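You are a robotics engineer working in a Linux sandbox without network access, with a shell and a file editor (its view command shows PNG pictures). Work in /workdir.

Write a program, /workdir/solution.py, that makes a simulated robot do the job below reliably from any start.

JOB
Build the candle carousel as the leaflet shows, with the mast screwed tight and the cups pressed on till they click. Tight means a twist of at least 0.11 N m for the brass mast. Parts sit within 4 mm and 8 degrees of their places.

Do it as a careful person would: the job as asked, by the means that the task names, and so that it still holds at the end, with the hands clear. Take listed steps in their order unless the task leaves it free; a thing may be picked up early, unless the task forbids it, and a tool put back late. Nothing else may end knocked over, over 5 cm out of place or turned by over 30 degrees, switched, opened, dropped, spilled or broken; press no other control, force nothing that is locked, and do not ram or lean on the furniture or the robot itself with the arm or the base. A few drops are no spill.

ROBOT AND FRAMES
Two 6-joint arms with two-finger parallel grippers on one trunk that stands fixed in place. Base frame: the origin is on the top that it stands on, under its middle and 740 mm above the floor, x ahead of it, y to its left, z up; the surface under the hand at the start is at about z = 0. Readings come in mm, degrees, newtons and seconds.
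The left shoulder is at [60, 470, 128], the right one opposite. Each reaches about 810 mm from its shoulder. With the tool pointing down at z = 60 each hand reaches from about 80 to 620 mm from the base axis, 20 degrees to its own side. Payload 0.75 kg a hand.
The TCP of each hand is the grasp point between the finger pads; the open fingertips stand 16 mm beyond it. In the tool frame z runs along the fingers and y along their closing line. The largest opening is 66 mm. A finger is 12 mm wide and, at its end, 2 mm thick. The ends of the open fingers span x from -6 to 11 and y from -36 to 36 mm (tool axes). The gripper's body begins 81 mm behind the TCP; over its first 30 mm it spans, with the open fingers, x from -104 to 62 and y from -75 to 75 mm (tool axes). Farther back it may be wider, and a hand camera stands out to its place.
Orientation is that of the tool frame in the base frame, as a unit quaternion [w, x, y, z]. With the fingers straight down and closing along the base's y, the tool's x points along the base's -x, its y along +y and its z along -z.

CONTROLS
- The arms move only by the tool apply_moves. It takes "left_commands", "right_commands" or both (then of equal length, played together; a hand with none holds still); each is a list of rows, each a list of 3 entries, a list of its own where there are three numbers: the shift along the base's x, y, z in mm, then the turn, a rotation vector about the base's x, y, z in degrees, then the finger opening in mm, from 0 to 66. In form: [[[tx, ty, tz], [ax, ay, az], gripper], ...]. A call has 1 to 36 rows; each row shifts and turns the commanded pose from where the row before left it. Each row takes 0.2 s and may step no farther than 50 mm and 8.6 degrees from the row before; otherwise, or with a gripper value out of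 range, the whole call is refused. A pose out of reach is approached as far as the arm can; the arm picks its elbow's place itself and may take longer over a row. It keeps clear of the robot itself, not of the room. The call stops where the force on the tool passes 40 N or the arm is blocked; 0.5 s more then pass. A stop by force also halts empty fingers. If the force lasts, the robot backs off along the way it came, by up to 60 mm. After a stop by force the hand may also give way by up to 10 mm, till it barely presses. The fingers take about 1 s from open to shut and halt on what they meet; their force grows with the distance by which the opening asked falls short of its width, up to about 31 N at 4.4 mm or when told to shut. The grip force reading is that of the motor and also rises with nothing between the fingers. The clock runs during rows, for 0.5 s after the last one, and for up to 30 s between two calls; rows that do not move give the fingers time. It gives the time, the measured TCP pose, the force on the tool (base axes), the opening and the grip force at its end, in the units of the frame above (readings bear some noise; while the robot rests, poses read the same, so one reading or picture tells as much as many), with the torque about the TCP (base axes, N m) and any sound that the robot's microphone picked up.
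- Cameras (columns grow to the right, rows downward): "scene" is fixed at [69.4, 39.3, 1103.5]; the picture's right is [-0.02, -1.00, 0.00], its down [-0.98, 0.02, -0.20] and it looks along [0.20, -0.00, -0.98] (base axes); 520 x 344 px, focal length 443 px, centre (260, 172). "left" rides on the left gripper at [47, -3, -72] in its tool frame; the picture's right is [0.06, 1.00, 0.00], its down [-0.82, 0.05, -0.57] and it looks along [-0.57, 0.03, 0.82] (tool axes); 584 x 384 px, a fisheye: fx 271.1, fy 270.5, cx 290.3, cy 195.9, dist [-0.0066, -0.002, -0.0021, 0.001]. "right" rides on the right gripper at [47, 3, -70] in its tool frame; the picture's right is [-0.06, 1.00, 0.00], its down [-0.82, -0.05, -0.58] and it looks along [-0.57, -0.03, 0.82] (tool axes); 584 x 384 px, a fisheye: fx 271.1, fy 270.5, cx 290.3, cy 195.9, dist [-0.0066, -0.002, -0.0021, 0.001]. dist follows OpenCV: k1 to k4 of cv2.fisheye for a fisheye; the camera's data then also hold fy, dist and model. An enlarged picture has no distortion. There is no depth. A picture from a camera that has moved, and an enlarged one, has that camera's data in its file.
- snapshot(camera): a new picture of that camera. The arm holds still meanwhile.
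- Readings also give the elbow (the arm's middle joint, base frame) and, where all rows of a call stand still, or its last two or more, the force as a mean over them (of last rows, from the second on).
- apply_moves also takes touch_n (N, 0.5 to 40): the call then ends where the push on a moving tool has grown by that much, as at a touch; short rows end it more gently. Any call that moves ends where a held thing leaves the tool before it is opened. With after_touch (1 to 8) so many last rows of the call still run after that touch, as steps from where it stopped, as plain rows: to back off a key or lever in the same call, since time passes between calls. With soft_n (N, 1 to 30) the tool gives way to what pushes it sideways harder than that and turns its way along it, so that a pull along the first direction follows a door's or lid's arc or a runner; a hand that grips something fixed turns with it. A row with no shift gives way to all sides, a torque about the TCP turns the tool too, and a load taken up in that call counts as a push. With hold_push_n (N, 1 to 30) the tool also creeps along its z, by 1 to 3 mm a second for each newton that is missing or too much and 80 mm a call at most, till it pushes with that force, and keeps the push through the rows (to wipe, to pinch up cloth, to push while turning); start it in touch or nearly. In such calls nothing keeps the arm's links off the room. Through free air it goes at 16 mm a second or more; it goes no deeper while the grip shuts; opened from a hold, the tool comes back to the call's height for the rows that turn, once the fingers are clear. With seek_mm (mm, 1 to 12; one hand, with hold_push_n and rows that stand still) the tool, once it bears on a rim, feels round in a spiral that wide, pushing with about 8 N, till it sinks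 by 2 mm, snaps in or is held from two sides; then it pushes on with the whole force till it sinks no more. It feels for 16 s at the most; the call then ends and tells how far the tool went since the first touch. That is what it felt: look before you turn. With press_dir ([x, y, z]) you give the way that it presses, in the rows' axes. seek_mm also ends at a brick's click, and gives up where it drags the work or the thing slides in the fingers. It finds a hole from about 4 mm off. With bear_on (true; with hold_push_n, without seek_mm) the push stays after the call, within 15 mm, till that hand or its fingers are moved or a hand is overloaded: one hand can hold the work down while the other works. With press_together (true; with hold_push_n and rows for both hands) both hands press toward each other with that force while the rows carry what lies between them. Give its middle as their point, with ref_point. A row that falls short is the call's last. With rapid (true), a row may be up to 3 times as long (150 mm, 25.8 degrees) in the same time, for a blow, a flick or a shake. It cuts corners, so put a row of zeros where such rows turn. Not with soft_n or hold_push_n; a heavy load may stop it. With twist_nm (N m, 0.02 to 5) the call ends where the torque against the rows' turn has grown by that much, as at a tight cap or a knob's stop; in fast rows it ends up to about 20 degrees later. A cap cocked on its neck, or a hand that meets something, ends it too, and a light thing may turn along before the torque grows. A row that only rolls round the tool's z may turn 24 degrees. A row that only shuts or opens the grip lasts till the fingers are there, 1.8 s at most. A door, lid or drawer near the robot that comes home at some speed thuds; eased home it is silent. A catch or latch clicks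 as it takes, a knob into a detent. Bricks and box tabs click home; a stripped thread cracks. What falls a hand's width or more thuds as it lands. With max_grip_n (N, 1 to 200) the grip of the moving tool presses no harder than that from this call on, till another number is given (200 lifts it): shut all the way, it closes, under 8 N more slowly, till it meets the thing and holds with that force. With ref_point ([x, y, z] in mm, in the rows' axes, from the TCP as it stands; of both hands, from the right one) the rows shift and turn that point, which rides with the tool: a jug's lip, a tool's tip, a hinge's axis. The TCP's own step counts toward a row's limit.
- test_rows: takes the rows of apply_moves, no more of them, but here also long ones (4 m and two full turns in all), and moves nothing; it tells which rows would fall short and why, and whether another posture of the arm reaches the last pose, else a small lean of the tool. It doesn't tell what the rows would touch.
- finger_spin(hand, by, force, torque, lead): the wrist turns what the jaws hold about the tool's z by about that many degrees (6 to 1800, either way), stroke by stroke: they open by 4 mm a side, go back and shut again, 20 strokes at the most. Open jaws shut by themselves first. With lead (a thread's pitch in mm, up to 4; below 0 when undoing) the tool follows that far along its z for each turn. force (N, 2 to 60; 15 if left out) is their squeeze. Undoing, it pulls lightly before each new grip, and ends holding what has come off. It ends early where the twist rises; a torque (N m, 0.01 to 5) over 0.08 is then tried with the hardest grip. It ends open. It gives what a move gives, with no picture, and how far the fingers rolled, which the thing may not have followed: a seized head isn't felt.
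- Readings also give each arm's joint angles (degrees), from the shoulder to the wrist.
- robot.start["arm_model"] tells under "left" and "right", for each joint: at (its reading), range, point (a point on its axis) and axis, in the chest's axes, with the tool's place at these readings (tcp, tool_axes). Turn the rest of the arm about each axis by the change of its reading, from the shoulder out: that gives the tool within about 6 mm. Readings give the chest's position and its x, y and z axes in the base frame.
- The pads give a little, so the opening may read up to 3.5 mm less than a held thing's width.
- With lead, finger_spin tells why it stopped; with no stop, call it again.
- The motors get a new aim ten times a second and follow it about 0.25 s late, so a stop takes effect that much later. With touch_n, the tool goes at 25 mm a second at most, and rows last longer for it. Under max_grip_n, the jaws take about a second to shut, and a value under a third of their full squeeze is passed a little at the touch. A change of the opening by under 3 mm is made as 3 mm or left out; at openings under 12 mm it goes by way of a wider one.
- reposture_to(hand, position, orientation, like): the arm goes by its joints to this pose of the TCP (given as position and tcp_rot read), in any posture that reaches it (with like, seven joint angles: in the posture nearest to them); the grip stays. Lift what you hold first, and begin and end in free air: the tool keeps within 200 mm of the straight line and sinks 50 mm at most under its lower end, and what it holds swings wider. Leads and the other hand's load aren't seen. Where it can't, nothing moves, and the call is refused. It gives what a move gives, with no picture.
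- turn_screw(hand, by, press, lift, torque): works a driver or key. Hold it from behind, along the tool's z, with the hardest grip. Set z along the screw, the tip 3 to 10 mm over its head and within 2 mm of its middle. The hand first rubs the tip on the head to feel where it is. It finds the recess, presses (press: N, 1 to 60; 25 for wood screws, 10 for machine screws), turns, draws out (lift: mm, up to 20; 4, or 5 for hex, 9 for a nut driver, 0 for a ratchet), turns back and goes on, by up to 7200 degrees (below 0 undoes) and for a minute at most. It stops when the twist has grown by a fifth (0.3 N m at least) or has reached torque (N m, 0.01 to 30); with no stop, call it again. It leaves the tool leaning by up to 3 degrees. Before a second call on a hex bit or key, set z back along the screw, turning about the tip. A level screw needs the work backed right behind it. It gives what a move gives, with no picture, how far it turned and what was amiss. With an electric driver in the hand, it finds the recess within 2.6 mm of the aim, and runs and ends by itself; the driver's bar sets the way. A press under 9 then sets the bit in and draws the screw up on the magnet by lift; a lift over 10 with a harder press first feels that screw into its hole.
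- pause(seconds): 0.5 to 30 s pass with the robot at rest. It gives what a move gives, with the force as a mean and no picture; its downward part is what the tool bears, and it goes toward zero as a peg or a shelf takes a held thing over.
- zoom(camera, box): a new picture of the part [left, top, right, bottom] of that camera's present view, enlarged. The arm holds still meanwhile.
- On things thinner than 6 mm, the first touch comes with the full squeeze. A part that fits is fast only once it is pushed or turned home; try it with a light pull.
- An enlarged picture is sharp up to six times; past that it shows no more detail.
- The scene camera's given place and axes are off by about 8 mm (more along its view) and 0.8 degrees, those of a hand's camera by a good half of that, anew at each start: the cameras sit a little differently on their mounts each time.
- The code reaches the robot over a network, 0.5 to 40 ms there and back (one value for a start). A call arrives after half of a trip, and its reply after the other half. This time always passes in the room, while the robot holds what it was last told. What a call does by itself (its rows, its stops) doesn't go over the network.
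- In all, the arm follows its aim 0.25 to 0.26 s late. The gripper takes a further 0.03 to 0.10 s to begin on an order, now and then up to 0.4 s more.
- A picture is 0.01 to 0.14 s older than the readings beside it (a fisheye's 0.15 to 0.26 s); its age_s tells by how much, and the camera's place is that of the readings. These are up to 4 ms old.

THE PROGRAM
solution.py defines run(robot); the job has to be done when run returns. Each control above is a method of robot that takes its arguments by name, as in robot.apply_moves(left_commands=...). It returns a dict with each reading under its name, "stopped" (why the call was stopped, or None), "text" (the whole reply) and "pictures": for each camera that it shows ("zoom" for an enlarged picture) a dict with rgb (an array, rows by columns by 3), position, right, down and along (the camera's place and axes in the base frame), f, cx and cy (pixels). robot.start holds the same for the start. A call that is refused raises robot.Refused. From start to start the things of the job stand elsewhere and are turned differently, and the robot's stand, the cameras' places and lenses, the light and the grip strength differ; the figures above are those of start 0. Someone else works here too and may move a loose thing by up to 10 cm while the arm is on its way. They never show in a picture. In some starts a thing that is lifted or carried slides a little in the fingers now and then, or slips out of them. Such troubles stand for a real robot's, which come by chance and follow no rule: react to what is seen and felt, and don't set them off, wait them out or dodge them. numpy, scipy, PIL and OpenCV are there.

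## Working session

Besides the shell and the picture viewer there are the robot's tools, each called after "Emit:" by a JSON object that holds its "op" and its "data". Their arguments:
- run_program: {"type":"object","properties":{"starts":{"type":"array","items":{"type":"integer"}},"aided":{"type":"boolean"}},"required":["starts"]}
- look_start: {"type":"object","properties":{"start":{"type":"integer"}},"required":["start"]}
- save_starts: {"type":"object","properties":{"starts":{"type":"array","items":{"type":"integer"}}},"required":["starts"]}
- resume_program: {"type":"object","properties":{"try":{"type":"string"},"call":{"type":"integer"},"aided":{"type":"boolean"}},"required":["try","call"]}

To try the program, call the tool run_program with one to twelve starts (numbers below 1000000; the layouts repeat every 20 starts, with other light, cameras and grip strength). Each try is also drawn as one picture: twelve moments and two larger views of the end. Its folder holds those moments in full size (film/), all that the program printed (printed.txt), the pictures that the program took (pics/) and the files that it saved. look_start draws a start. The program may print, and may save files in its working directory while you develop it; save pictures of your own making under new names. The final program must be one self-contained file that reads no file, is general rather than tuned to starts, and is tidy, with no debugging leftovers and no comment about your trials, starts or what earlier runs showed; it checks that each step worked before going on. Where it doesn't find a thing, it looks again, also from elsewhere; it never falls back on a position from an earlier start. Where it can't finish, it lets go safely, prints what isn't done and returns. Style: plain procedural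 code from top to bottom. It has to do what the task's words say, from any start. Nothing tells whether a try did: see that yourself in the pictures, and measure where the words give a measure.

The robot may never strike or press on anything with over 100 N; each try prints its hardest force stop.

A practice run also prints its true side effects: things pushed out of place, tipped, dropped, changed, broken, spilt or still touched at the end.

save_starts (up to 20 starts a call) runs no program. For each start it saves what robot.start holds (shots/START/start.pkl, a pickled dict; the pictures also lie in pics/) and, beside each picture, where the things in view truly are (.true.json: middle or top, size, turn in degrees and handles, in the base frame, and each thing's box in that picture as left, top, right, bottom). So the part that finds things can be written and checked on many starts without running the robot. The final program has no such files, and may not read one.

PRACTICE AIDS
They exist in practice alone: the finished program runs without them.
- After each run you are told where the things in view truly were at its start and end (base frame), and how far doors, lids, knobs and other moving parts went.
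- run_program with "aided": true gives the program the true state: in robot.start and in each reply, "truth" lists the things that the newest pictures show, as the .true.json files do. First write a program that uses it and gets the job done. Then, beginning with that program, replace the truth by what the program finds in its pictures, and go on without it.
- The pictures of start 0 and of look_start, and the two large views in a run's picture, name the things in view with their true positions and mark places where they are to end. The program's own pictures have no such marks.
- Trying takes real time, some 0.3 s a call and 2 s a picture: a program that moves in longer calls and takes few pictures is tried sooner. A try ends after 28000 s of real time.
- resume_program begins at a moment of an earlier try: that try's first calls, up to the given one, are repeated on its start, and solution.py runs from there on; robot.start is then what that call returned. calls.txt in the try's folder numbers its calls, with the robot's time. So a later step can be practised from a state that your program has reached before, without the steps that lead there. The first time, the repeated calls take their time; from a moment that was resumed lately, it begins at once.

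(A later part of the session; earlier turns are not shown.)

View /workdir/view/a.png

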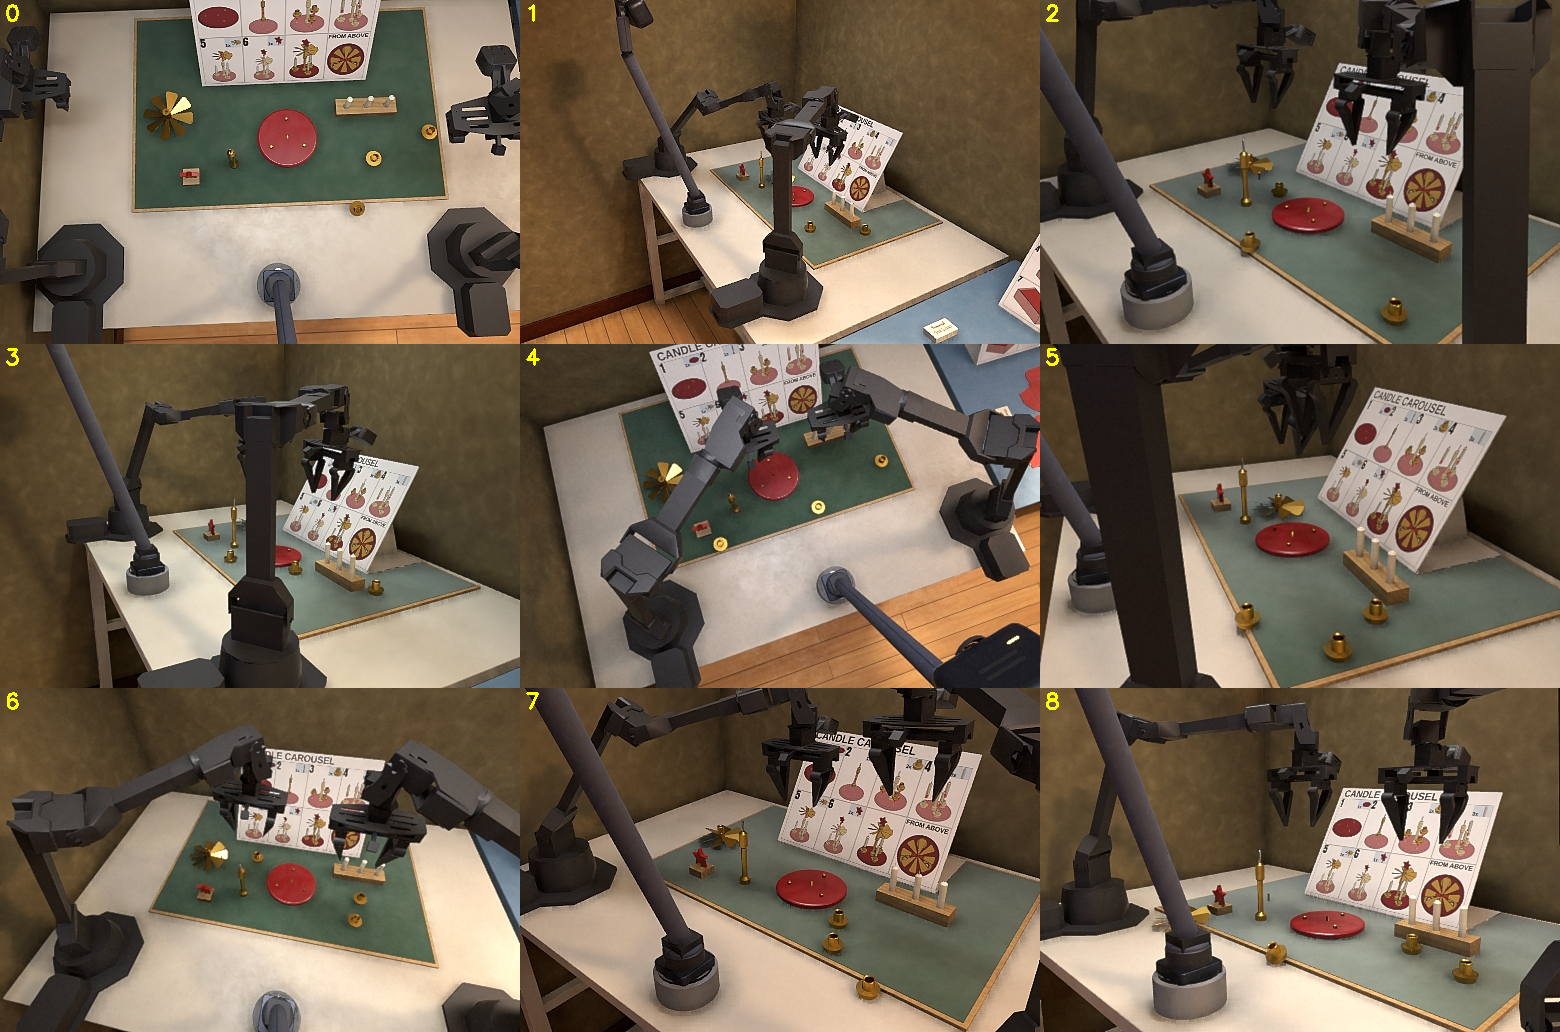

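View /workdir/view/b.png

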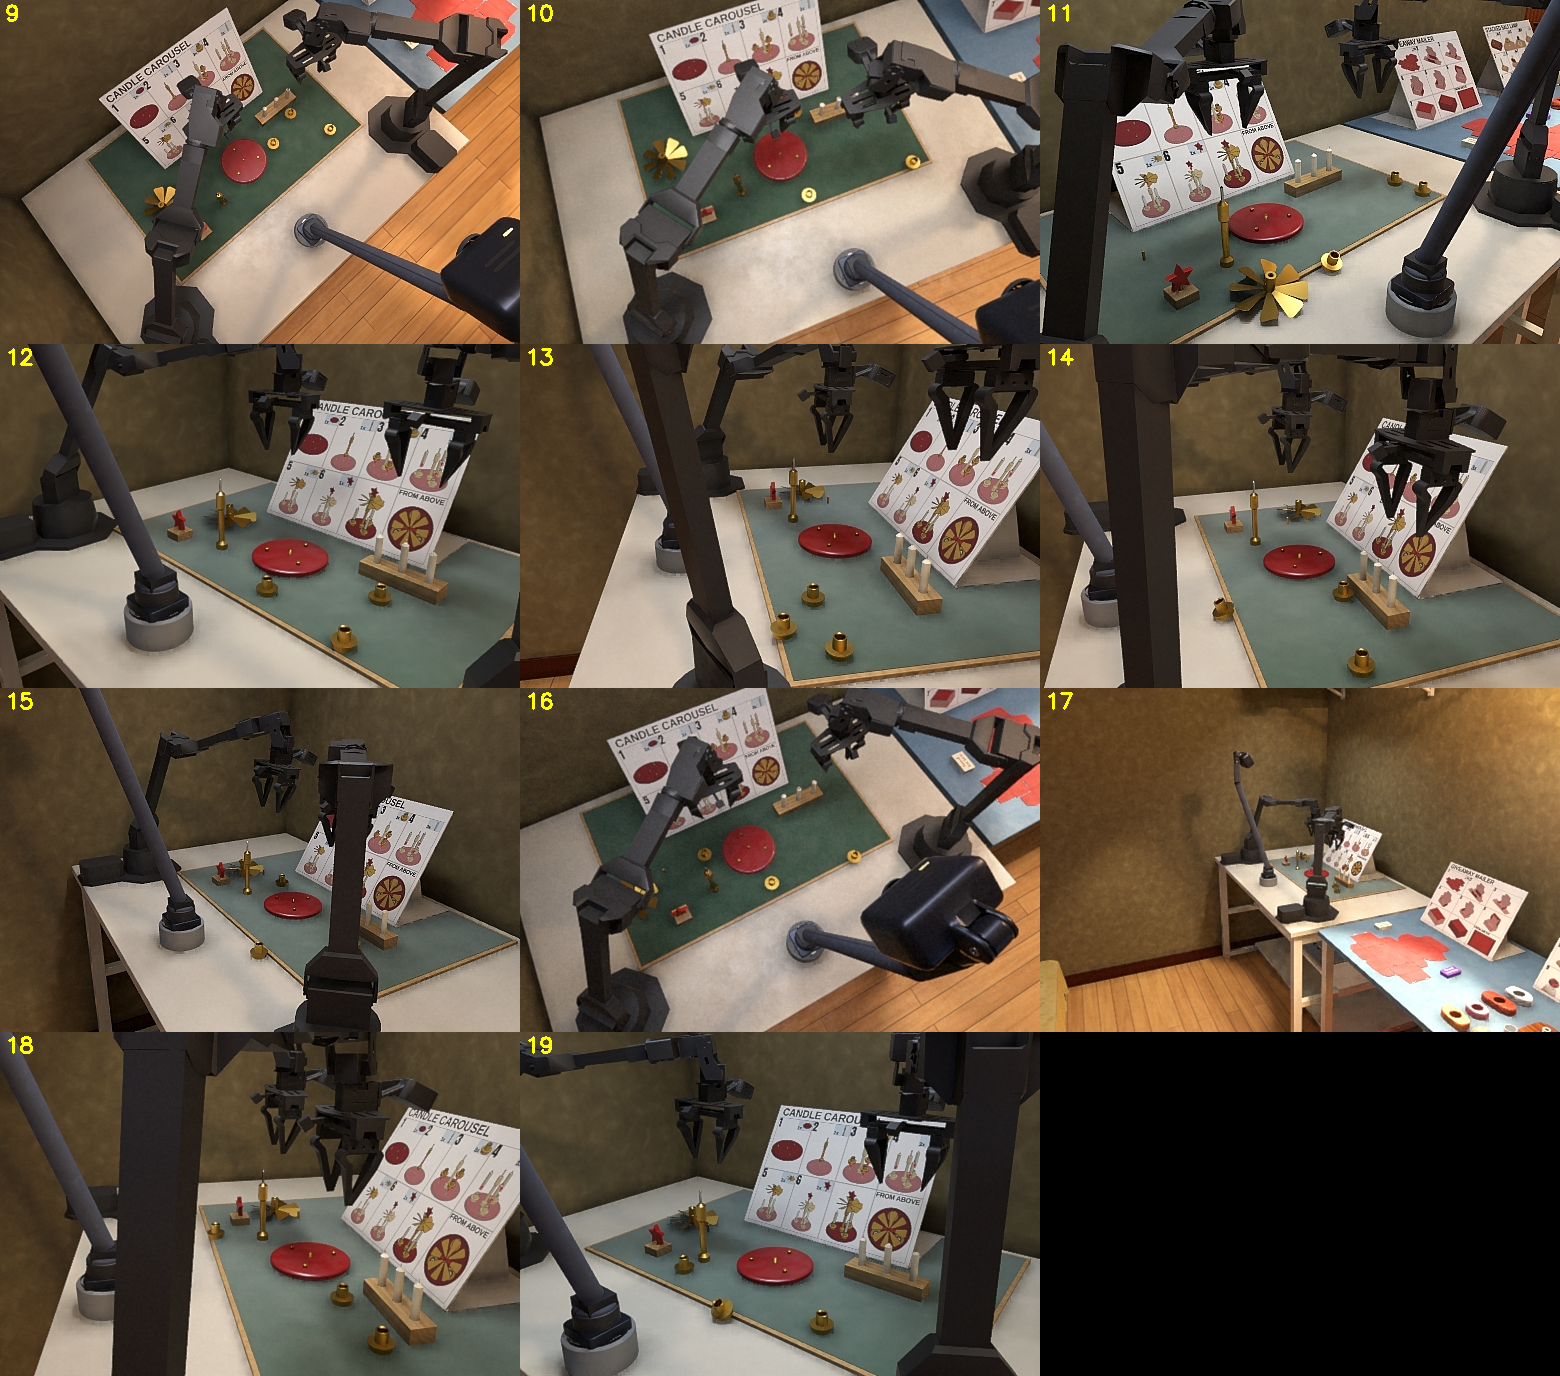

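```bash
cd /workdir; grep -v -e candle\ \\[ -e leaflet view/truth.txt | sed -n '30,400p'; ls runs/002_start0 runs/002_start0/*; cat runs/002_start0/printed.txt runs/002_start0/calls.txt
```

```text
    brass mast [295.0, 145.0, 84.0] [24.0, 24.0, 150.0] -90.0 0 [9.0, 159.0]
    brass candle cup [452.0, -295.0, 24.0] [38.0, 38.0, 29.0] -97.0 0 [9.0, 38.0]
    brass candle cup [238.0, 45.0, 24.0] [38.0, 38.0, 29.0] 73.0 0 [9.0, 38.0]
    brass candle cup [350.0, -107.0, 24.0] [38.0, 38.0, 29.0] 164.0 0 [9.0, 38.0]
    red iron base [355.0, 10.0, 21.0] [150.0, 150.0, 24.0] -90.0 0 [9.0, 33.0]
    green work board [445.0, 10.0, 18.0] [780.0, 520.0, 35.0] -90.0 0 [0.0, 35.0]
4
    brass fan wheel [435.0, 368.0, 29.0] [122.0, 122.0, 40.0] 34.0 0 [9.0, 49.0]
    red star [265.0, 300.0, 43.0] [46.0, 10.0, 60.0] -90.0 0 [13.0, 73.0]
    brass mast [295.0, 195.0, 84.0] [24.0, 24.0, 150.0] -90.0 0 [9.0, 159.0]
    brass candle cup [209.0, 265.0, 24.0] [38.0, 38.0, 29.0] -52.0 0 [9.0, 38.0]
    brass candle cup [223.0, -32.0, 24.0] [38.0, 38.0, 29.0] -132.0 0 [9.0, 38.0]
    brass candle cup [298.0, -260.0, 24.0] [38.0, 38.0, 29.0] -164.0 0 [9.0, 38.0]
    red iron base [355.0, 60.0, 21.0] [150.0, 150.0, 24.0] -90.0 0 [9.0, 33.0]
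    green work board [445.0, 60.0, 18.0] [780.0, 520.0, 35.0] -90.0 0 [0.0, 35.0]
5
    brass fan wheel [387.0, 232.0, 29.0] [122.0, 122.0, 40.0] 175.0 0 [9.0, 49.0]
    red star [265.0, 300.0, 43.0] [46.0, 10.0, 60.0] -90.0 0 [13.0, 73.0]
    brass mast [295.0, 195.0, 84.0] [24.0, 24.0, 150.0] -90.0 0 [9.0, 159.0]
    brass candle cup [284.0, -291.0, 24.0] [38.0, 38.0, 29.0] -142.0 0 [9.0, 38.0]
    brass candle cup [194.0, -175.0, 24.0] [38.0, 38.0, 29.0] 33.0 0 [9.0, 38.0]
    brass candle cup [372.0, -237.0, 24.0] [38.0, 38.0, 29.0] 118.0 0 [9.0, 38.0]
    red iron base [355.0, 60.0, 21.0] [150.0, 150.0, 24.0] -90.0 0 [9.0, 33.0]
    green work board [445.0, 60.0, 18.0] [780.0, 520.0, 35.0] -90.0 0 [0.0, 35.0]
6
    brass fan wheel [410.0, 292.0, 29.0] [122.0, 122.0, 40.0] -76.0 0 [9.0, 49.0]
    red star [265.0, 250.0, 43.0] [46.0, 10.0, 60.0] -90.0 0 [13.0, 73.0]
    brass mast [295.0, 145.0, 84.0] [24.0, 24.0, 150.0] -90.0 0 [9.0, 159.0]
    brass candle cup [433.0, 131.0, 24.0] [38.0, 38.0, 29.0] -127.0 0 [9.0, 38.0]
    brass candle cup [340.0, -193.0, 24.0] [38.0, 38.0, 29.0] 28.0 0 [9.0, 38.0]
    brass candle cup [267.0, -175.0, 24.0] [38.0, 38.0, 29.0] 135.0 0 [9.0, 38.0]
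    red iron base [355.0, 10.0, 21.0] [150.0, 150.0, 24.0] -90.0 0 [9.0, 33.0]
    green work board [445.0, 10.0, 18.0] [780.0, 520.0, 35.0] -90.0 0 [0.0, 35.0]
7
    brass fan wheel [419.0, 341.0, 29.0] [122.0, 122.0, 40.0] 121.0 0 [9.0, 49.0]
    red star [265.0, 250.0, 43.0] [46.0, 10.0, 60.0] -90.0 0 [13.0, 73.0]
    brass mast [295.0, 145.0, 84.0] [24.0, 24.0, 150.0] -90.0 0 [9.0, 159.0]
    brass candle cup [169.0, -230.0, 15.0] [38.0, 38.0, 29.0] -19.0 2 [0.0, 30.0]
    brass candle cup [219.0, -132.0, 24.0] [38.0, 38.0, 29.0] -142.0 0 [9.0, 38.0]
    brass candle cup [287.0, -100.0, 24.0] [38.0, 38.0, 29.0] -175.0 0 [9.0, 38.0]
    red iron base [355.0, 10.0, 21.0] [150.0, 150.0, 24.0] -90.0 0 [9.0, 33.0]
    green work board [445.0, 10.0, 18.0] [780.0, 520.0, 35.0] -90.0 0 [0.0, 35.0]
8
    brass fan wheel [173.0, 312.0, 23.0] [122.0, 122.0, 40.0] 78.0 6 [-5.0, 51.0]
    red star [265.0, 300.0, 43.0] [46.0, 10.0, 60.0] -90.0 0 [13.0, 73.0]
    brass mast [295.0, 195.0, 84.0] [24.0, 24.0, 150.0] -90.0 0 [9.0, 159.0]
    brass candle cup [360.0, -131.0, 24.0] [38.0, 38.0, 29.0] 127.0 0 [9.0, 38.0]
    brass candle cup [176.0, 18.0, 20.0] [38.0, 38.0, 29.0] 94.0 30 [-2.0, 43.0]
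    brass candle cup [318.0, -249.0, 24.0] [38.0, 38.0, 29.0] -116.0 0 [9.0, 38.0]
    red iron base [355.0, 60.0, 21.0] [150.0, 150.0, 24.0] -90.0 0 [9.0, 33.0]
    green work board [445.0, 60.0, 18.0] [780.0, 520.0, 35.0] -90.0 0 [0.0, 35.0]
9
    brass fan wheel [357.0, 294.0, 29.0] [122.0, 122.0, 40.0] -20.0 0 [9.0, 49.0]
    red star [215.0, 250.0, 43.0] [46.0, 10.0, 60.0] -90.0 0 [13.0, 73.0]
    brass mast [245.0, 145.0, 84.0] [24.0, 24.0, 150.0] -90.0 0 [9.0, 159.0]
    brass candle cup [328.0, -216.0, 24.0] [38.0, 38.0, 29.0] 93.0 0 [9.0, 38.0]
    brass candle cup [199.0, -276.0, 24.0] [38.0, 38.0, 29.0] -7.0 0 [9.0, 38.0]
    brass candle cup [286.0, -101.0, 24.0] [38.0, 38.0, 29.0] 7.0 0 [9.0, 38.0]
    red iron base [305.0, 10.0, 21.0] [150.0, 150.0, 24.0] -90.0 0 [9.0, 33.0]
    green work board [395.0, 10.0, 18.0] [780.0, 520.0, 35.0] -90.0 0 [0.0, 35.0]
10
    brass fan wheel [460.0, 363.0, 29.0] [122.0, 122.0, 40.0] 94.0 0 [9.0, 49.0]
    red star [265.0, 300.0, 43.0] [46.0, 10.0, 60.0] -90.0 0 [13.0, 73.0]
    brass mast [295.0, 195.0, 84.0] [24.0, 24.0, 150.0] -90.0 0 [9.0, 159.0]
    brass candle cup [220.0, 30.0, 24.0] [38.0, 38.0, 29.0] 176.0 0 [9.0, 38.0]
    brass candle cup [466.0, -29.0, 24.0] [38.0, 38.0, 29.0] 172.0 0 [9.0, 38.0]
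    brass candle cup [203.0, -271.0, 24.0] [38.0, 38.0, 29.0] -127.0 0 [9.0, 38.0]
    red iron base [355.0, 60.0, 21.0] [150.0, 150.0, 24.0] -90.0 0 [9.0, 33.0]
    green work board [445.0, 60.0, 18.0] [780.0, 520.0, 35.0] -90.0 0 [0.0, 35.0]
11
    brass fan wheel [180.0, 143.0, 29.0] [122.0, 122.0, 40.0] -173.0 11 [-4.0, 61.0]
    red star [265.0, 250.0, 43.0] [46.0, 10.0, 60.0] -90.0 0 [13.0, 73.0]
    brass mast [295.0, 145.0, 84.0] [24.0, 24.0, 150.0] -90.0 0 [9.0, 159.0]
    brass candle cup [303.0, -340.0, 24.0] [38.0, 38.0, 29.0] 24.0 0 [9.0, 38.0]
    brass candle cup [226.0, -341.0, 24.0] [38.0, 38.0, 29.0] 161.0 0 [9.0, 38.0]
    brass candle cup [170.0, 12.0, 19.0] [38.0, 38.0, 29.0] -92.0 20 [-1.0, 39.0]
    red iron base [355.0, 10.0, 21.0] [150.0, 150.0, 24.0] -90.0 0 [9.0, 33.0]
    green work board [445.0, 10.0, 18.0] [780.0, 520.0, 35.0] -90.0 0 [0.0, 35.0]
12
    brass fan wheel [355.0, 245.0, 29.0] [122.0, 122.0, 40.0] -90.0 0 [9.0, 49.0]
    red star [215.0, 250.0, 43.0] [46.0, 10.0, 60.0] -90.0 0 [13.0, 73.0]
    brass mast [245.0, 145.0, 84.0] [24.0, 24.0, 150.0] -90.0 0 [9.0, 159.0]
    brass candle cup [300.0, -194.0, 24.0] [38.0, 38.0, 29.0] 49.0 0 [9.0, 38.0]
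    brass candle cup [160.0, -222.0, 24.0] [38.0, 38.0, 29.0] -33.0 0 [9.0, 38.0]
    brass candle cup [185.0, -45.0, 24.0] [38.0, 38.0, 29.0] 60.0 0 [9.0, 38.0]
    red iron base [305.0, 10.0, 21.0] [150.0, 150.0, 24.0] -90.0 0 [9.0, 33.0]
    green work board [395.0, 10.0, 18.0] [780.0, 520.0, 35.0] -90.0 0 [0.0, 35.0]
13
    brass fan wheel [305.0, 324.0, 29.0] [122.0, 122.0, 40.0] 2.0 0 [9.0, 49.0]
    red star [215.0, 250.0, 43.0] [46.0, 10.0, 60.0] -90.0 0 [13.0, 73.0]
    brass mast [245.0, 145.0, 84.0] [24.0, 24.0, 150.0] -90.0 0 [9.0, 159.0]
    brass candle cup [148.0, -274.0, 24.0] [38.0, 38.0, 29.0] 144.0 0 [9.0, 38.0]
    brass candle cup [213.0, -333.0, 24.0] [38.0, 38.0, 29.0] 84.0 0 [9.0, 38.0]
    brass candle cup [209.0, -200.0, 24.0] [38.0, 38.0, 29.0] -117.0 0 [9.0, 38.0]
    red iron base [305.0, 10.0, 21.0] [150.0, 150.0, 24.0] -90.0 0 [9.0, 33.0]
    green work board [395.0, 10.0, 18.0] [780.0, 520.0, 35.0] -90.0 0 [0.0, 35.0]
14
    brass fan wheel [458.0, 361.0, 29.0] [122.0, 122.0, 40.0] -165.0 0 [9.0, 49.0]
    red star [265.0, 300.0, 43.0] [46.0, 10.0, 60.0] -90.0 0 [13.0, 73.0]
    brass mast [295.0, 195.0, 84.0] [24.0, 24.0, 150.0] -90.0 0 [9.0, 159.0]
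    brass candle cup [323.0, -288.0, 24.0] [38.0, 38.0, 29.0] -144.0 0 [9.0, 38.0]
    brass candle cup [382.0, -99.0, 24.0] [38.0, 38.0, 29.0] -106.0 0 [9.0, 38.0]
    brass candle cup [170.0, -78.0, 19.0] [38.0, 38.0, 29.0] -42.0 19 [-4.0, 42.0]
    red iron base [355.0, 60.0, 21.0] [150.0, 150.0, 24.0] -90.0 0 [9.0, 33.0]
    green work board [445.0, 60.0, 18.0] [780.0, 520.0, 35.0] -90.0 0 [0.0, 35.0]
15
    brass fan wheel [314.0, 299.0, 29.0] [122.0, 122.0, 40.0] 18.0 0 [9.0, 49.0]
    red star [215.0, 250.0, 43.0] [46.0, 10.0, 60.0] -90.0 0 [13.0, 73.0]
    brass mast [245.0, 145.0, 84.0] [24.0, 24.0, 150.0] -90.0 0 [9.0, 159.0]
    brass candle cup [362.0, 153.0, 24.0] [38.0, 38.0, 29.0] -134.0 0 [9.0, 38.0]
    brass candle cup [307.0, -218.0, 24.0] [38.0, 38.0, 29.0] -31.0 0 [9.0, 38.0]
    brass candle cup [118.0, -141.0, 15.0] [38.0, 38.0, 29.0] -11.0 1 [0.0, 30.0]
    red iron base [305.0, 10.0, 21.0] [150.0, 150.0, 24.0] -90.0 0 [9.0, 33.0]
    green work board [395.0, 10.0, 18.0] [780.0, 520.0, 35.0] -90.0 0 [0.0, 35.0]
16
    brass fan wheel [317.0, 344.0, 29.0] [122.0, 122.0, 40.0] 4.0 0 [9.0, 49.0]
    red star [215.0, 250.0, 43.0] [46.0, 10.0, 60.0] -90.0 0 [13.0, 73.0]
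    brass mast [245.0, 145.0, 84.0] [24.0, 24.0, 150.0] -90.0 0 [9.0, 159.0]
    brass candle cup [143.0, -241.0, 24.0] [38.0, 38.0, 29.0] -170.0 0 [9.0, 38.0]
    brass candle cup [347.0, 127.0, 24.0] [38.0, 38.0, 29.0] 36.0 0 [9.0, 38.0]
    brass candle cup [183.0, 1.0, 24.0] [38.0, 38.0, 29.0] -140.0 0 [9.0, 38.0]
    red iron base [305.0, 10.0, 21.0] [150.0, 150.0, 24.0] -90.0 0 [9.0, 33.0]
    green work board [395.0, 10.0, 18.0] [780.0, 520.0, 35.0] -90.0 0 [0.0, 35.0]
17
    brass fan wheel [363.0, 343.0, 29.0] [122.0, 122.0, 40.0] 30.0 0 [9.0, 49.0]
    red star [215.0, 250.0, 43.0] [46.0, 10.0, 60.0] -90.0 0 [13.0, 73.0]
    brass mast [245.0, 145.0, 84.0] [24.0, 24.0, 150.0] -90.0 0 [9.0, 159.0]
    brass candle cup [356.0, 142.0, 24.0] [38.0, 38.0, 29.0] 60.0 0 [9.0, 38.0]
    brass candle cup [300.0, -222.0, 24.0] [38.0, 38.0, 29.0] -43.0 0 [9.0, 38.0]
    brass candle cup [274.0, -290.0, 24.0] [38.0, 38.0, 29.0] -156.0 0 [9.0, 38.0]
    red iron base [305.0, 10.0, 21.0] [150.0, 150.0, 24.0] -90.0 0 [9.0, 33.0]
    green work board [395.0, 10.0, 18.0] [780.0, 520.0, 35.0] -90.0 0 [0.0, 35.0]
18
    brass fan wheel [361.0, 345.0, 29.0] [122.0, 122.0, 40.0] 8.0 0 [9.0, 49.0]
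    red star [265.0, 300.0, 43.0] [46.0, 10.0, 60.0] -90.0 0 [13.0, 73.0]
    brass mast [295.0, 195.0, 84.0] [24.0, 24.0, 150.0] -90.0 0 [9.0, 159.0]
    brass candle cup [200.0, 227.0, 24.0] [38.0, 38.0, 29.0] 67.0 0 [9.0, 38.0]
    brass candle cup [360.0, -85.0, 24.0] [38.0, 38.0, 29.0] 155.0 0 [9.0, 38.0]
    brass candle cup [365.0, -211.0, 24.0] [38.0, 38.0, 29.0] 150.0 0 [9.0, 38.0]
    red iron base [355.0, 60.0, 21.0] [150.0, 150.0, 24.0] -90.0 0 [9.0, 33.0]
    green work board [445.0, 60.0, 18.0] [780.0, 520.0, 35.0] -90.0 0 [0.0, 35.0]
19
    brass fan wheel [423.0, 265.0, 29.0] [122.0, 122.0, 40.0] -18.0 0 [9.0, 49.0]
    red star [265.0, 200.0, 43.0] [46.0, 10.0, 60.0] -90.0 0 [13.0, 73.0]
    brass mast [295.0, 95.0, 84.0] [24.0, 24.0, 150.0] -90.0 0 [9.0, 159.0]
    brass candle cup [241.0, 93.0, 24.0] [38.0, 38.0, 29.0] 153.0 0 [9.0, 38.0]
    brass candle cup [237.0, -222.0, 24.0] [38.0, 38.0, 29.0] -29.0 0 [9.0, 38.0]
    brass candle cup [175.0, -68.0, 20.0] [38.0, 38.0, 29.0] 20.0 29 [-4.0, 44.0]
    red iron base [355.0, -40.0, 21.0] [150.0, 150.0, 24.0] -90.0 0 [9.0, 33.0]
    green work board [445.0, -40.0, 18.0] [780.0, 520.0, 35.0] -90.0 0 [0.0, 35.0]
runs/002_start0/calls.txt
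runs/002_start0/film.png
runs/002_start0/printed.txt
runs/002_start0/solution.py

runs/002_start0:
calls.txt
film
film.png
pics
printed.txt
solution.py

runs/002_start0/film:
00_0s.png
01_0s.png
02_0s.png
03_0s.png
04_0s.png
05_0s.png
06_0s.png
07_0s.png
08_0s.png
09_0s.png
10_0s.png
11_0s.png

runs/002_start0/pics:
000_left.json
000_left.png
000_right.json
000_right.png
000_scene.json
000_scene.png
001_zoom.json
001_zoom.png
002_zoom.json
002_zoom.png
003_zoom.json
003_zoom.png
004_zoom.json
004_zoom.png
005_zoom.json
005_zoom.png
006_zoom.json
006_zoom.png
007_zoom.json
007_zoom.png
008_zoom.json
008_zoom.png
009_zoom.json
009_zoom.png
2.48 times; it has an f, cx and cy of its own
zoom {'position': array([ 221. , -348.9,  383.1]), 'right': array([ 0.0595,  0.9982, -0.0078]), 'down': array([ 0.8238, -0.0447,  0.5651]), 'along': array([ 0.5637, -0.0401, -0.825 ]), 'f': 843.2, 'cx': 39.9, 'cy': 502.9, 'age_s': 0.202, 'rgb': (584, 584, 3)}
1 0.0 s zoom
2 0.1 s zoom
3 0.1 s zoom
4 0.2 s zoom
5 0.2 s zoom
6 0.3 s zoom
7 0.3 s zoom
8 0.3 s zoom
9 0.4 s zoom
```

```bash
cd /workdir; cat > mont.py <<'E'
import sys,cv2,numpy as np
def mont(files,out,cols=3,w=None):
    ims=[cv2.imread(f) if isinstance(f,str) else f for f in files]
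    if w: ims=[cv2.resize(i,(w,int(i.shape[0]*w/i.shape[1])),interpolation=cv2.INTER_AREA if i.shape[1]>w else cv2.INTER_CUBIC) for i in ims]
    H=max(i.shape[0] for i in ims);W=max(i.shape[1] for i in ims)
    rows=(len(ims)+cols-1)//cols
    o=np.zeros((H*rows,W*cols,3),np.uint8)
    for k,i in enumerate(ims):
        i=i.copy()
        if isinstance(files[k],str): cv2.putText(i,files[k].split('/')[-1][:-4],(3,14),0,0.5,(255,255,0),1)
        o[k//cols*H:k//cols*H+i.shape[0],k%cols*W:k%cols*W+i.shape[1]]=i
    cv2.imwrite(out,o)
if __name__=='__main__':
    mont(sys.argv[4:],sys.argv[1],int(sys.argv[2]),int(sys.argv[3]) or None)
E
python3 mont.py view/a.png 3 0 runs/002_start0/pics/00[1-9]_zoom.png
cat > solution.py <<'E'
def run(robot):
    p=robot.start["pictures"]["scene"]
    import numpy as np
    def pr(X):
        d=np.array(X)-p["position"]
        z=d@p["along"]
        return np.array([p["cx"]+p["f"]*(d@p["right"])/z,p["cy"]+p["f"]*(d@p["down"])/z])
    for t in robot.start["truth"]:
        print(t)
    for t in robot.start["truth"]:
        if t["name"]=="leaflet":
            b=t["box"];
            w=b[2]-b[0];h=b[3]-b[1]
            robot.zoom(camera="scene",box=b)
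            for i in range(3):
                for j in range(2):
                    robot.zoom(camera="scene",box=[int(b[0]+i*w*0.28),int(b[1]+j*h*0.45),int(b[0]+i*w*0.28+w*0.44),int(b[1]+j*h*0.45+h*0.55)])
    seen=set()
    for t in robot.start["truth"]:
        if t["name"] in("leaflet","green work board") or t["name"] in seen: continue
        seen.add(t["name"])
        b=t["box"]
        robot.zoom(camera="scene",box=[b[0]-10,b[1]-10,b[2]+10,b[3]+10])
E
```

```text
(no output)
```

View /workdir/view/a.png

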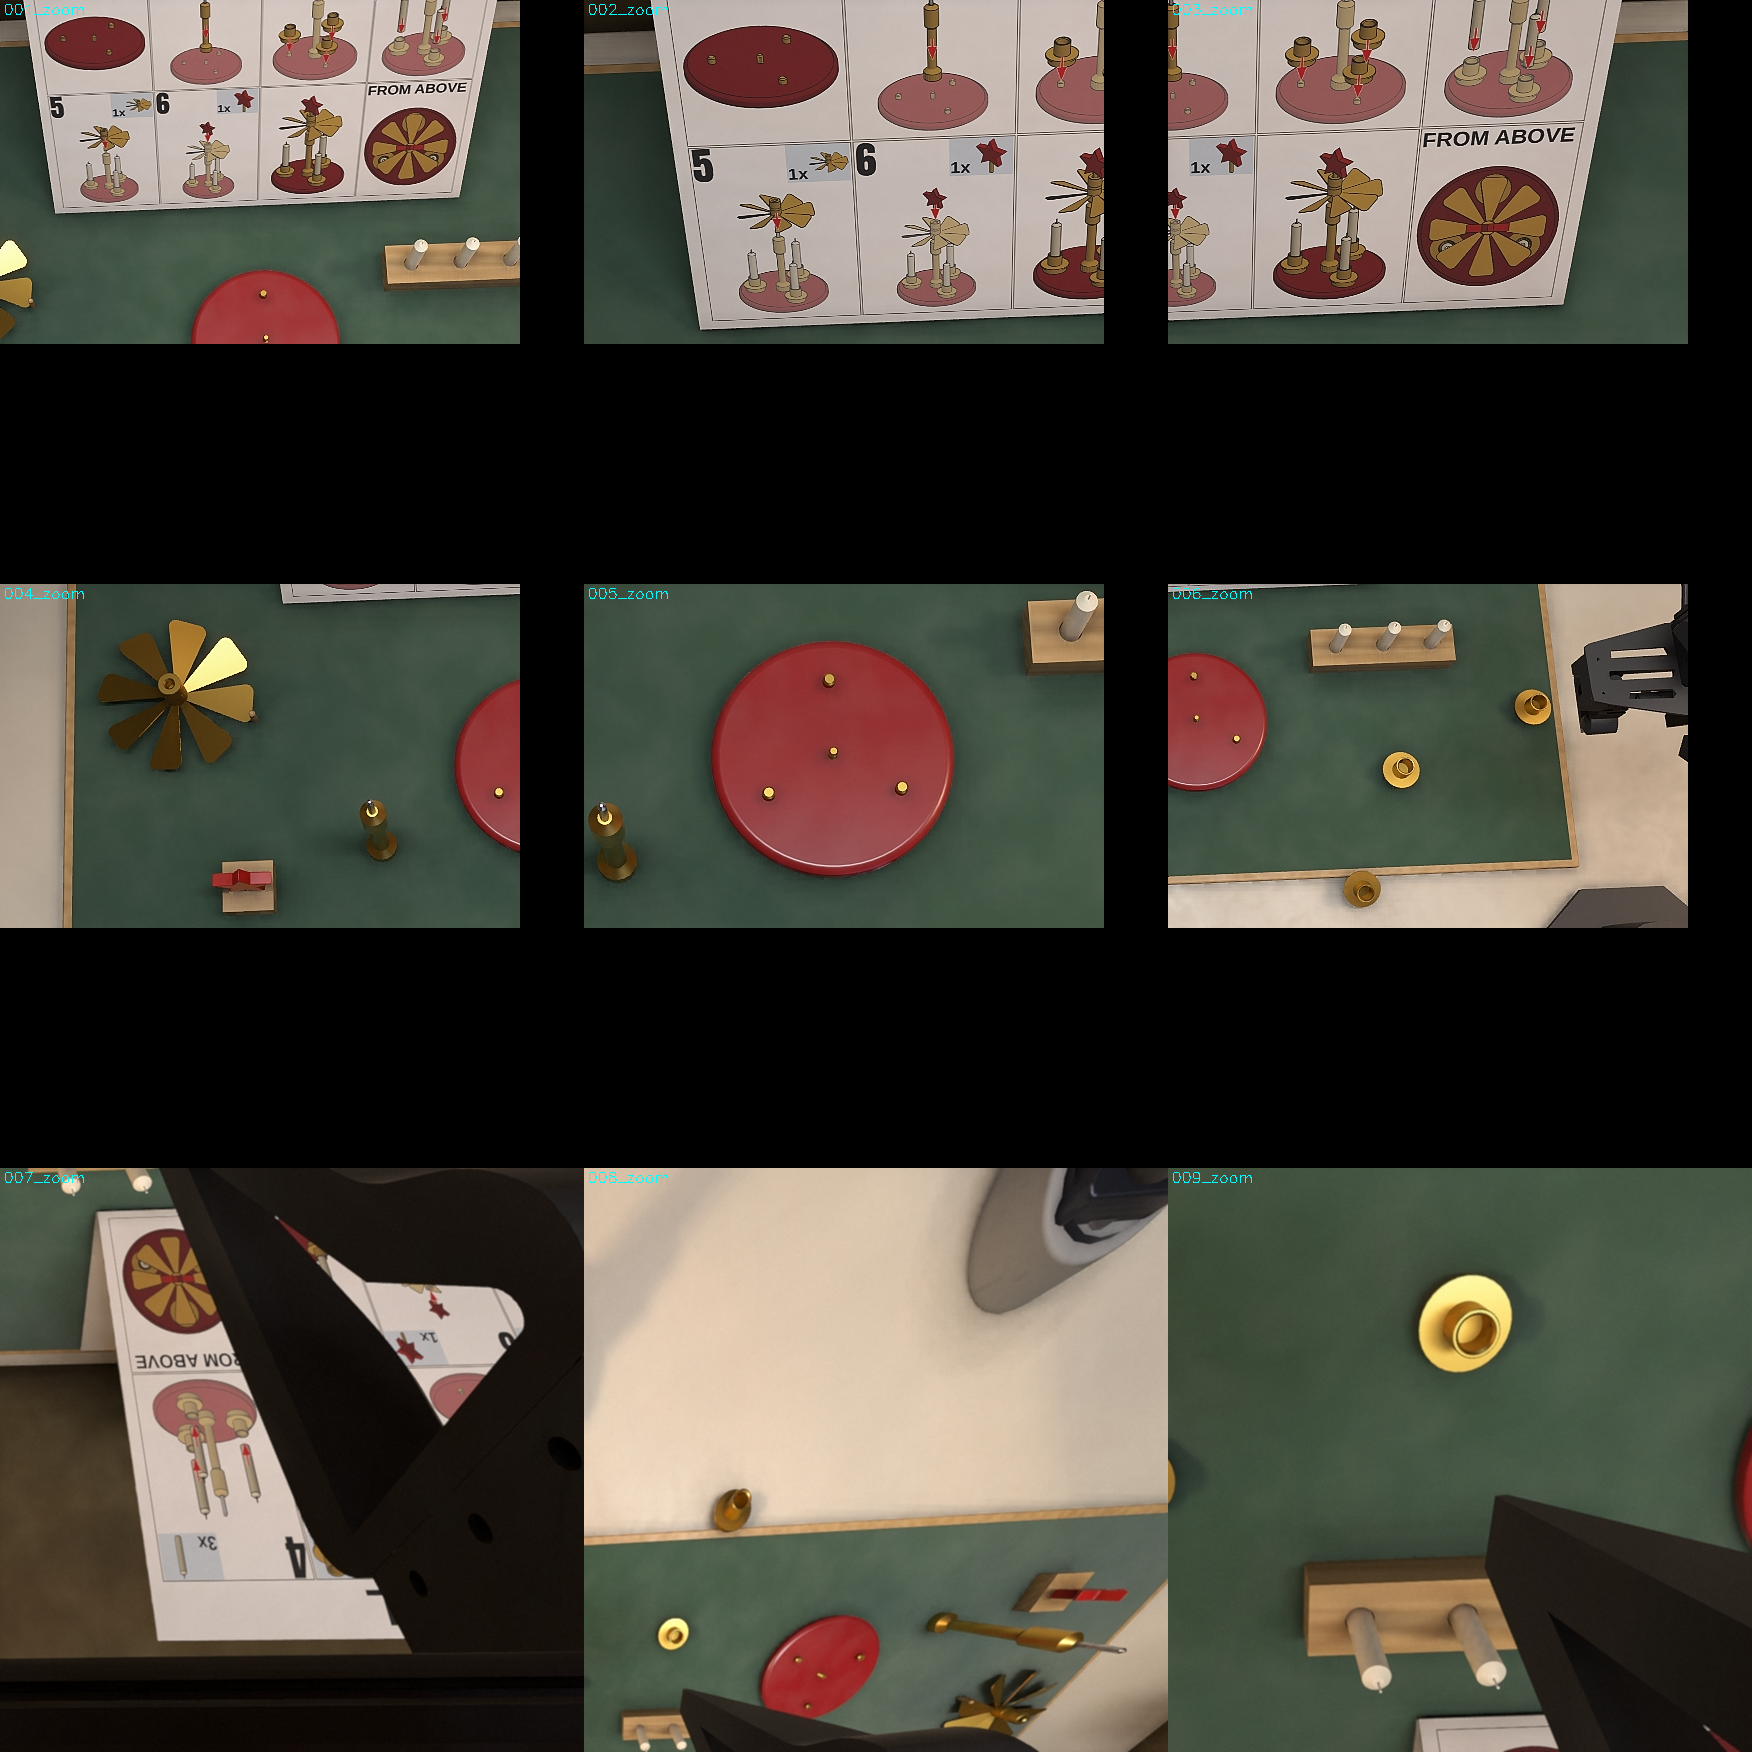

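Emit:
{"op": "run_program", "data": {"starts": [5], "aided": true}}

```text
start 5: the program crashed; ended at 0 s after 0 calls; force stops 0; side effects: none; picture: runs/003_start5/film.png
truly, at the start (base frame, mm): chime candle middle [425.0, -90.0, 53.0], turned -90.0 degrees; chime candle middle [425.0, -140.0, 53.0], turned -90.0 degrees; chime candle middle [425.0, -190.0, 53.0], turned -90.0 degrees; brass fan wheel middle [387.0, 232.0, 29.0], turned 175.0 degrees; red star middle [265.0, 300.0, 43.0], turned -90.0 degrees; brass mast middle [295.0, 195.0, 84.0], turned -90.0 degrees; brass candle cup middle [284.0, -291.0, 24.0], turned -142.0 degrees; brass candle cup middle [194.0, -175.0, 24.0], turned 33.0 degrees; brass candle cup middle [372.0, -237.0, 24.0], turned 118.0 degrees; red iron base middle [355.0, 60.0, 21.0], turned -90.0 degrees; green work board middle [445.0, 60.0, 18.0], turned -90.0 degrees; leaflet middle [599.0, 60.0, 142.0], turned -90.0 degrees
truly, at the end (base frame, mm): chime candle middle [425.0, -90.0, 53.0], turned -90.0 degrees; chime candle middle [425.0, -140.0, 53.0], turned -90.0 degrees; chime candle middle [425.0, -190.0, 53.0], turned -90.0 degrees; brass fan wheel middle [387.0, 232.0, 29.0], turned 175.0 degrees; red star middle [265.0, 300.0, 43.0], turned -90.0 degrees; brass mast middle [295.0, 195.0, 84.0], turned -90.0 degrees; brass candle cup middle [284.0, -291.0, 24.0], turned -142.0 degrees; brass candle cup middle [194.0, -175.0, 24.0], turned 33.0 degrees; brass candle cup middle [372.0, -237.0, 24.0], turned 118.0 degrees; red iron base middle [355.0, 60.0, 21.0], turned -90.0 degrees; green work board middle [445.0, 60.0, 18.0], turned -90.0 degrees; leaflet middle [599.0,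 60.0, 142.0], turned -90.0 degrees
{'name': 'chime candle', 'centre': [425.0, -90.0, 53.0], 'size': [13.0, 12.0, 75.0], 'yaw': -90.0, 'tilt': 0, 'foot_top_z': [15.0, 90.0]}
{'name': 'chime candle', 'centre': [425.0, -140.0, 53.0], 'size': [13.0, 12.0, 75.0], 'yaw': -90.0, 'tilt': 0, 'foot_top_z': [15.0, 90.0]}
{'name': 'chime candle', 'centre': [425.0, -190.0, 53.0], 'size': [13.0, 12.0, 75.0], 'yaw': -90.0, 'tilt': 0, 'foot_top_z': [15.0, 90.0]}
{'name': 'brass fan wheel', 'centre': [387.0, 232.0, 29.0], 'size': [122.0, 122.0, 40.0], 'yaw': 175.0, 'tilt': 0, 'foot_top_z': [9.0, 49.0]}
{'name': 'red star', 'centre': [265.0, 300.0, 43.0], 'size': [46.0, 10.0, 60.0], 'yaw': -90.0, 'tilt': 0, 'foot_top_z': [13.0, 73.0]}
{'name': 'brass mast', 'centre': [295.0, 195.0, 84.0], 'size': [24.0, 24.0, 150.0], 'yaw': -90.0, 'tilt': 0, 'foot_top_z': [9.0, 159.0]}
{'name': 'brass candle cup', 'centre': [284.0, -291.0, 24.0], 'size': [38.0, 38.0, 29.0], 'yaw': -142.0, 'tilt': 0, 'foot_top_z': [9.0, 38.0]}
{'name': 'brass candle cup', 'centre': [194.0, -175.0, 24.0], 'size': [38.0, 38.0, 29.0], 'yaw': 33.0, 'tilt': 0, 'foot_top_z': [9.0, 38.0]}
{'name': 'brass candle cup', 'centre': [372.0, -237.0, 24.0], 'size': [38.0, 38.0, 29.0], 'yaw': 118.0, 'tilt': 0, 'foot_top_z': [9.0, 38.0]}
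{'name': 'red iron base', 'centre': [355.0, 60.0, 21.0], 'size': [150.0, 150.0, 24.0], 'yaw': -90.0, 'tilt': 0, 'foot_top_z': [9.0, 33.0]}
{'name': 'green work board', 'centre': [445.0, 60.0, 18.0], 'size': [780.0, 520.0, 35.0], 'yaw': -90.0, 'tilt': 0, 'foot_top_z': [0.0, 35.0]}
{'name': 'leaflet', 'centre': [599.0, 60.0, 142.0], 'size': [420.0, 193.0, 265.0], 'yaw': -90.0, 'tilt': 0, 'foot_top_z': [9.0, 274.0]}
Traceback (most recent call last):
  File "solution.py", line 12, in run
    b=t["box"];
      ~^^^^^^^
KeyError: 'box'
```

```bash
cd /workdir; python3 - <<'E'
import json
t=json.load(open('shots/5/pics/000_scene.true.json'))['things']
boxes=[]
for th in t:
    if th['name']=='leaflet':
        b=th['box'];print(b);w=b[2]-b[0];h=b[3]-b[1]
        boxes.append(b)
        for bb in ([335,60,400,125],[385,65,465,150],[280,105,360,165],[325,115,420,210]): boxes.append(bb)
seen=set()
for th in t:
    if th['name'] in("leaflet","green work board") or th['name'] in seen: continue
    seen.add(th['name']);b=th['box'];boxes.append([b[0]-8,b[1]-8,b[2]+8,b[3]+8])
open('solution.py','w').write(f"""def run(robot):
    for b in {boxes}:
        print(robot.zoom(camera="scene",box=b)["text"])
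""")
E
```

```text
[278, 43, 467, 231]
```

Emit:
{"op": "run_program", "data": {"starts": [5]}}

```text
start 5: the program ran to its end; ended at 0 s after 11 calls; force stops 0; side effects: none; picture: runs/004_start5/film.png
truly, at the start (base frame, mm): chime candle middle [425.0, -90.0, 53.0], turned -90.0 degrees; chime candle middle [425.0, -140.0, 53.0], turned -90.0 degrees; chime candle middle [425.0, -190.0, 53.0], turned -90.0 degrees; brass fan wheel middle [387.0, 232.0, 29.0], turned 175.0 degrees; red star middle [265.0, 300.0, 43.0], turned -90.0 degrees; brass mast middle [295.0, 195.0, 84.0], turned -90.0 degrees; brass candle cup middle [284.0, -291.0, 24.0], turned -142.0 degrees; brass candle cup middle [194.0, -175.0, 24.0], turned 33.0 degrees; brass candle cup middle [372.0, -237.0, 24.0], turned 118.0 degrees; red iron base middle [355.0, 60.0, 21.0], turned -90.0 degrees; green work board middle [445.0, 60.0, 18.0], turned -90.0 degrees; leaflet middle [599.0, 60.0, 142.0], turned -90.0 degrees
truly, at the end (base frame, mm): chime candle middle [425.0, -90.0, 53.0], turned -90.0 degrees; chime candle middle [425.0, -140.0, 53.0], turned -90.0 degrees; chime candle middle [425.0, -190.0, 53.0], turned -90.0 degrees; brass fan wheel middle [387.0, 232.0, 29.0], turned 175.0 degrees; red star middle [265.0, 300.0, 43.0], turned -90.0 degrees; brass mast middle [295.0, 195.0, 84.0], turned -90.0 degrees; brass candle cup middle [284.0, -291.0, 24.0], turned -142.0 degrees; brass candle cup middle [194.0, -175.0, 24.0], turned 33.0 degrees; brass candle cup middle [372.0, -237.0, 24.0], turned 118.0 degrees; red iron base middle [355.0, 60.0, 21.0], turned -90.0 degrees; green work board middle [445.0, 60.0, 18.0], turned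 -90.0 degrees; leaflet middle [599.0, 60.0, 142.0], turned -90.0 degrees
1.83 times; it has an f, cx and cy of its own
5.29 times; it has an f, cx and cy of its own
4.05 times; it has an f, cx and cy of its own
5.73 times; it has an f, cx and cy of its own
3.62 times; it has an f, cx and cy of its own
6.74 times; it has an f, cx and cy of its own
7.65 times; it has an f, cx and cy of its own
9.55 times; it has an f, cx and cy of its own
4.10 times; it has an f, cx and cy of its own
7.48 times; it has an f, cx and cy of its own
5.71 times; it has an f, cx and cy of its own
```

```bash
cd /workdir; python3 mont.py view/a.png 3 0 runs/004_start5/pics/*_zoom.png
```

```text
(no output)
```

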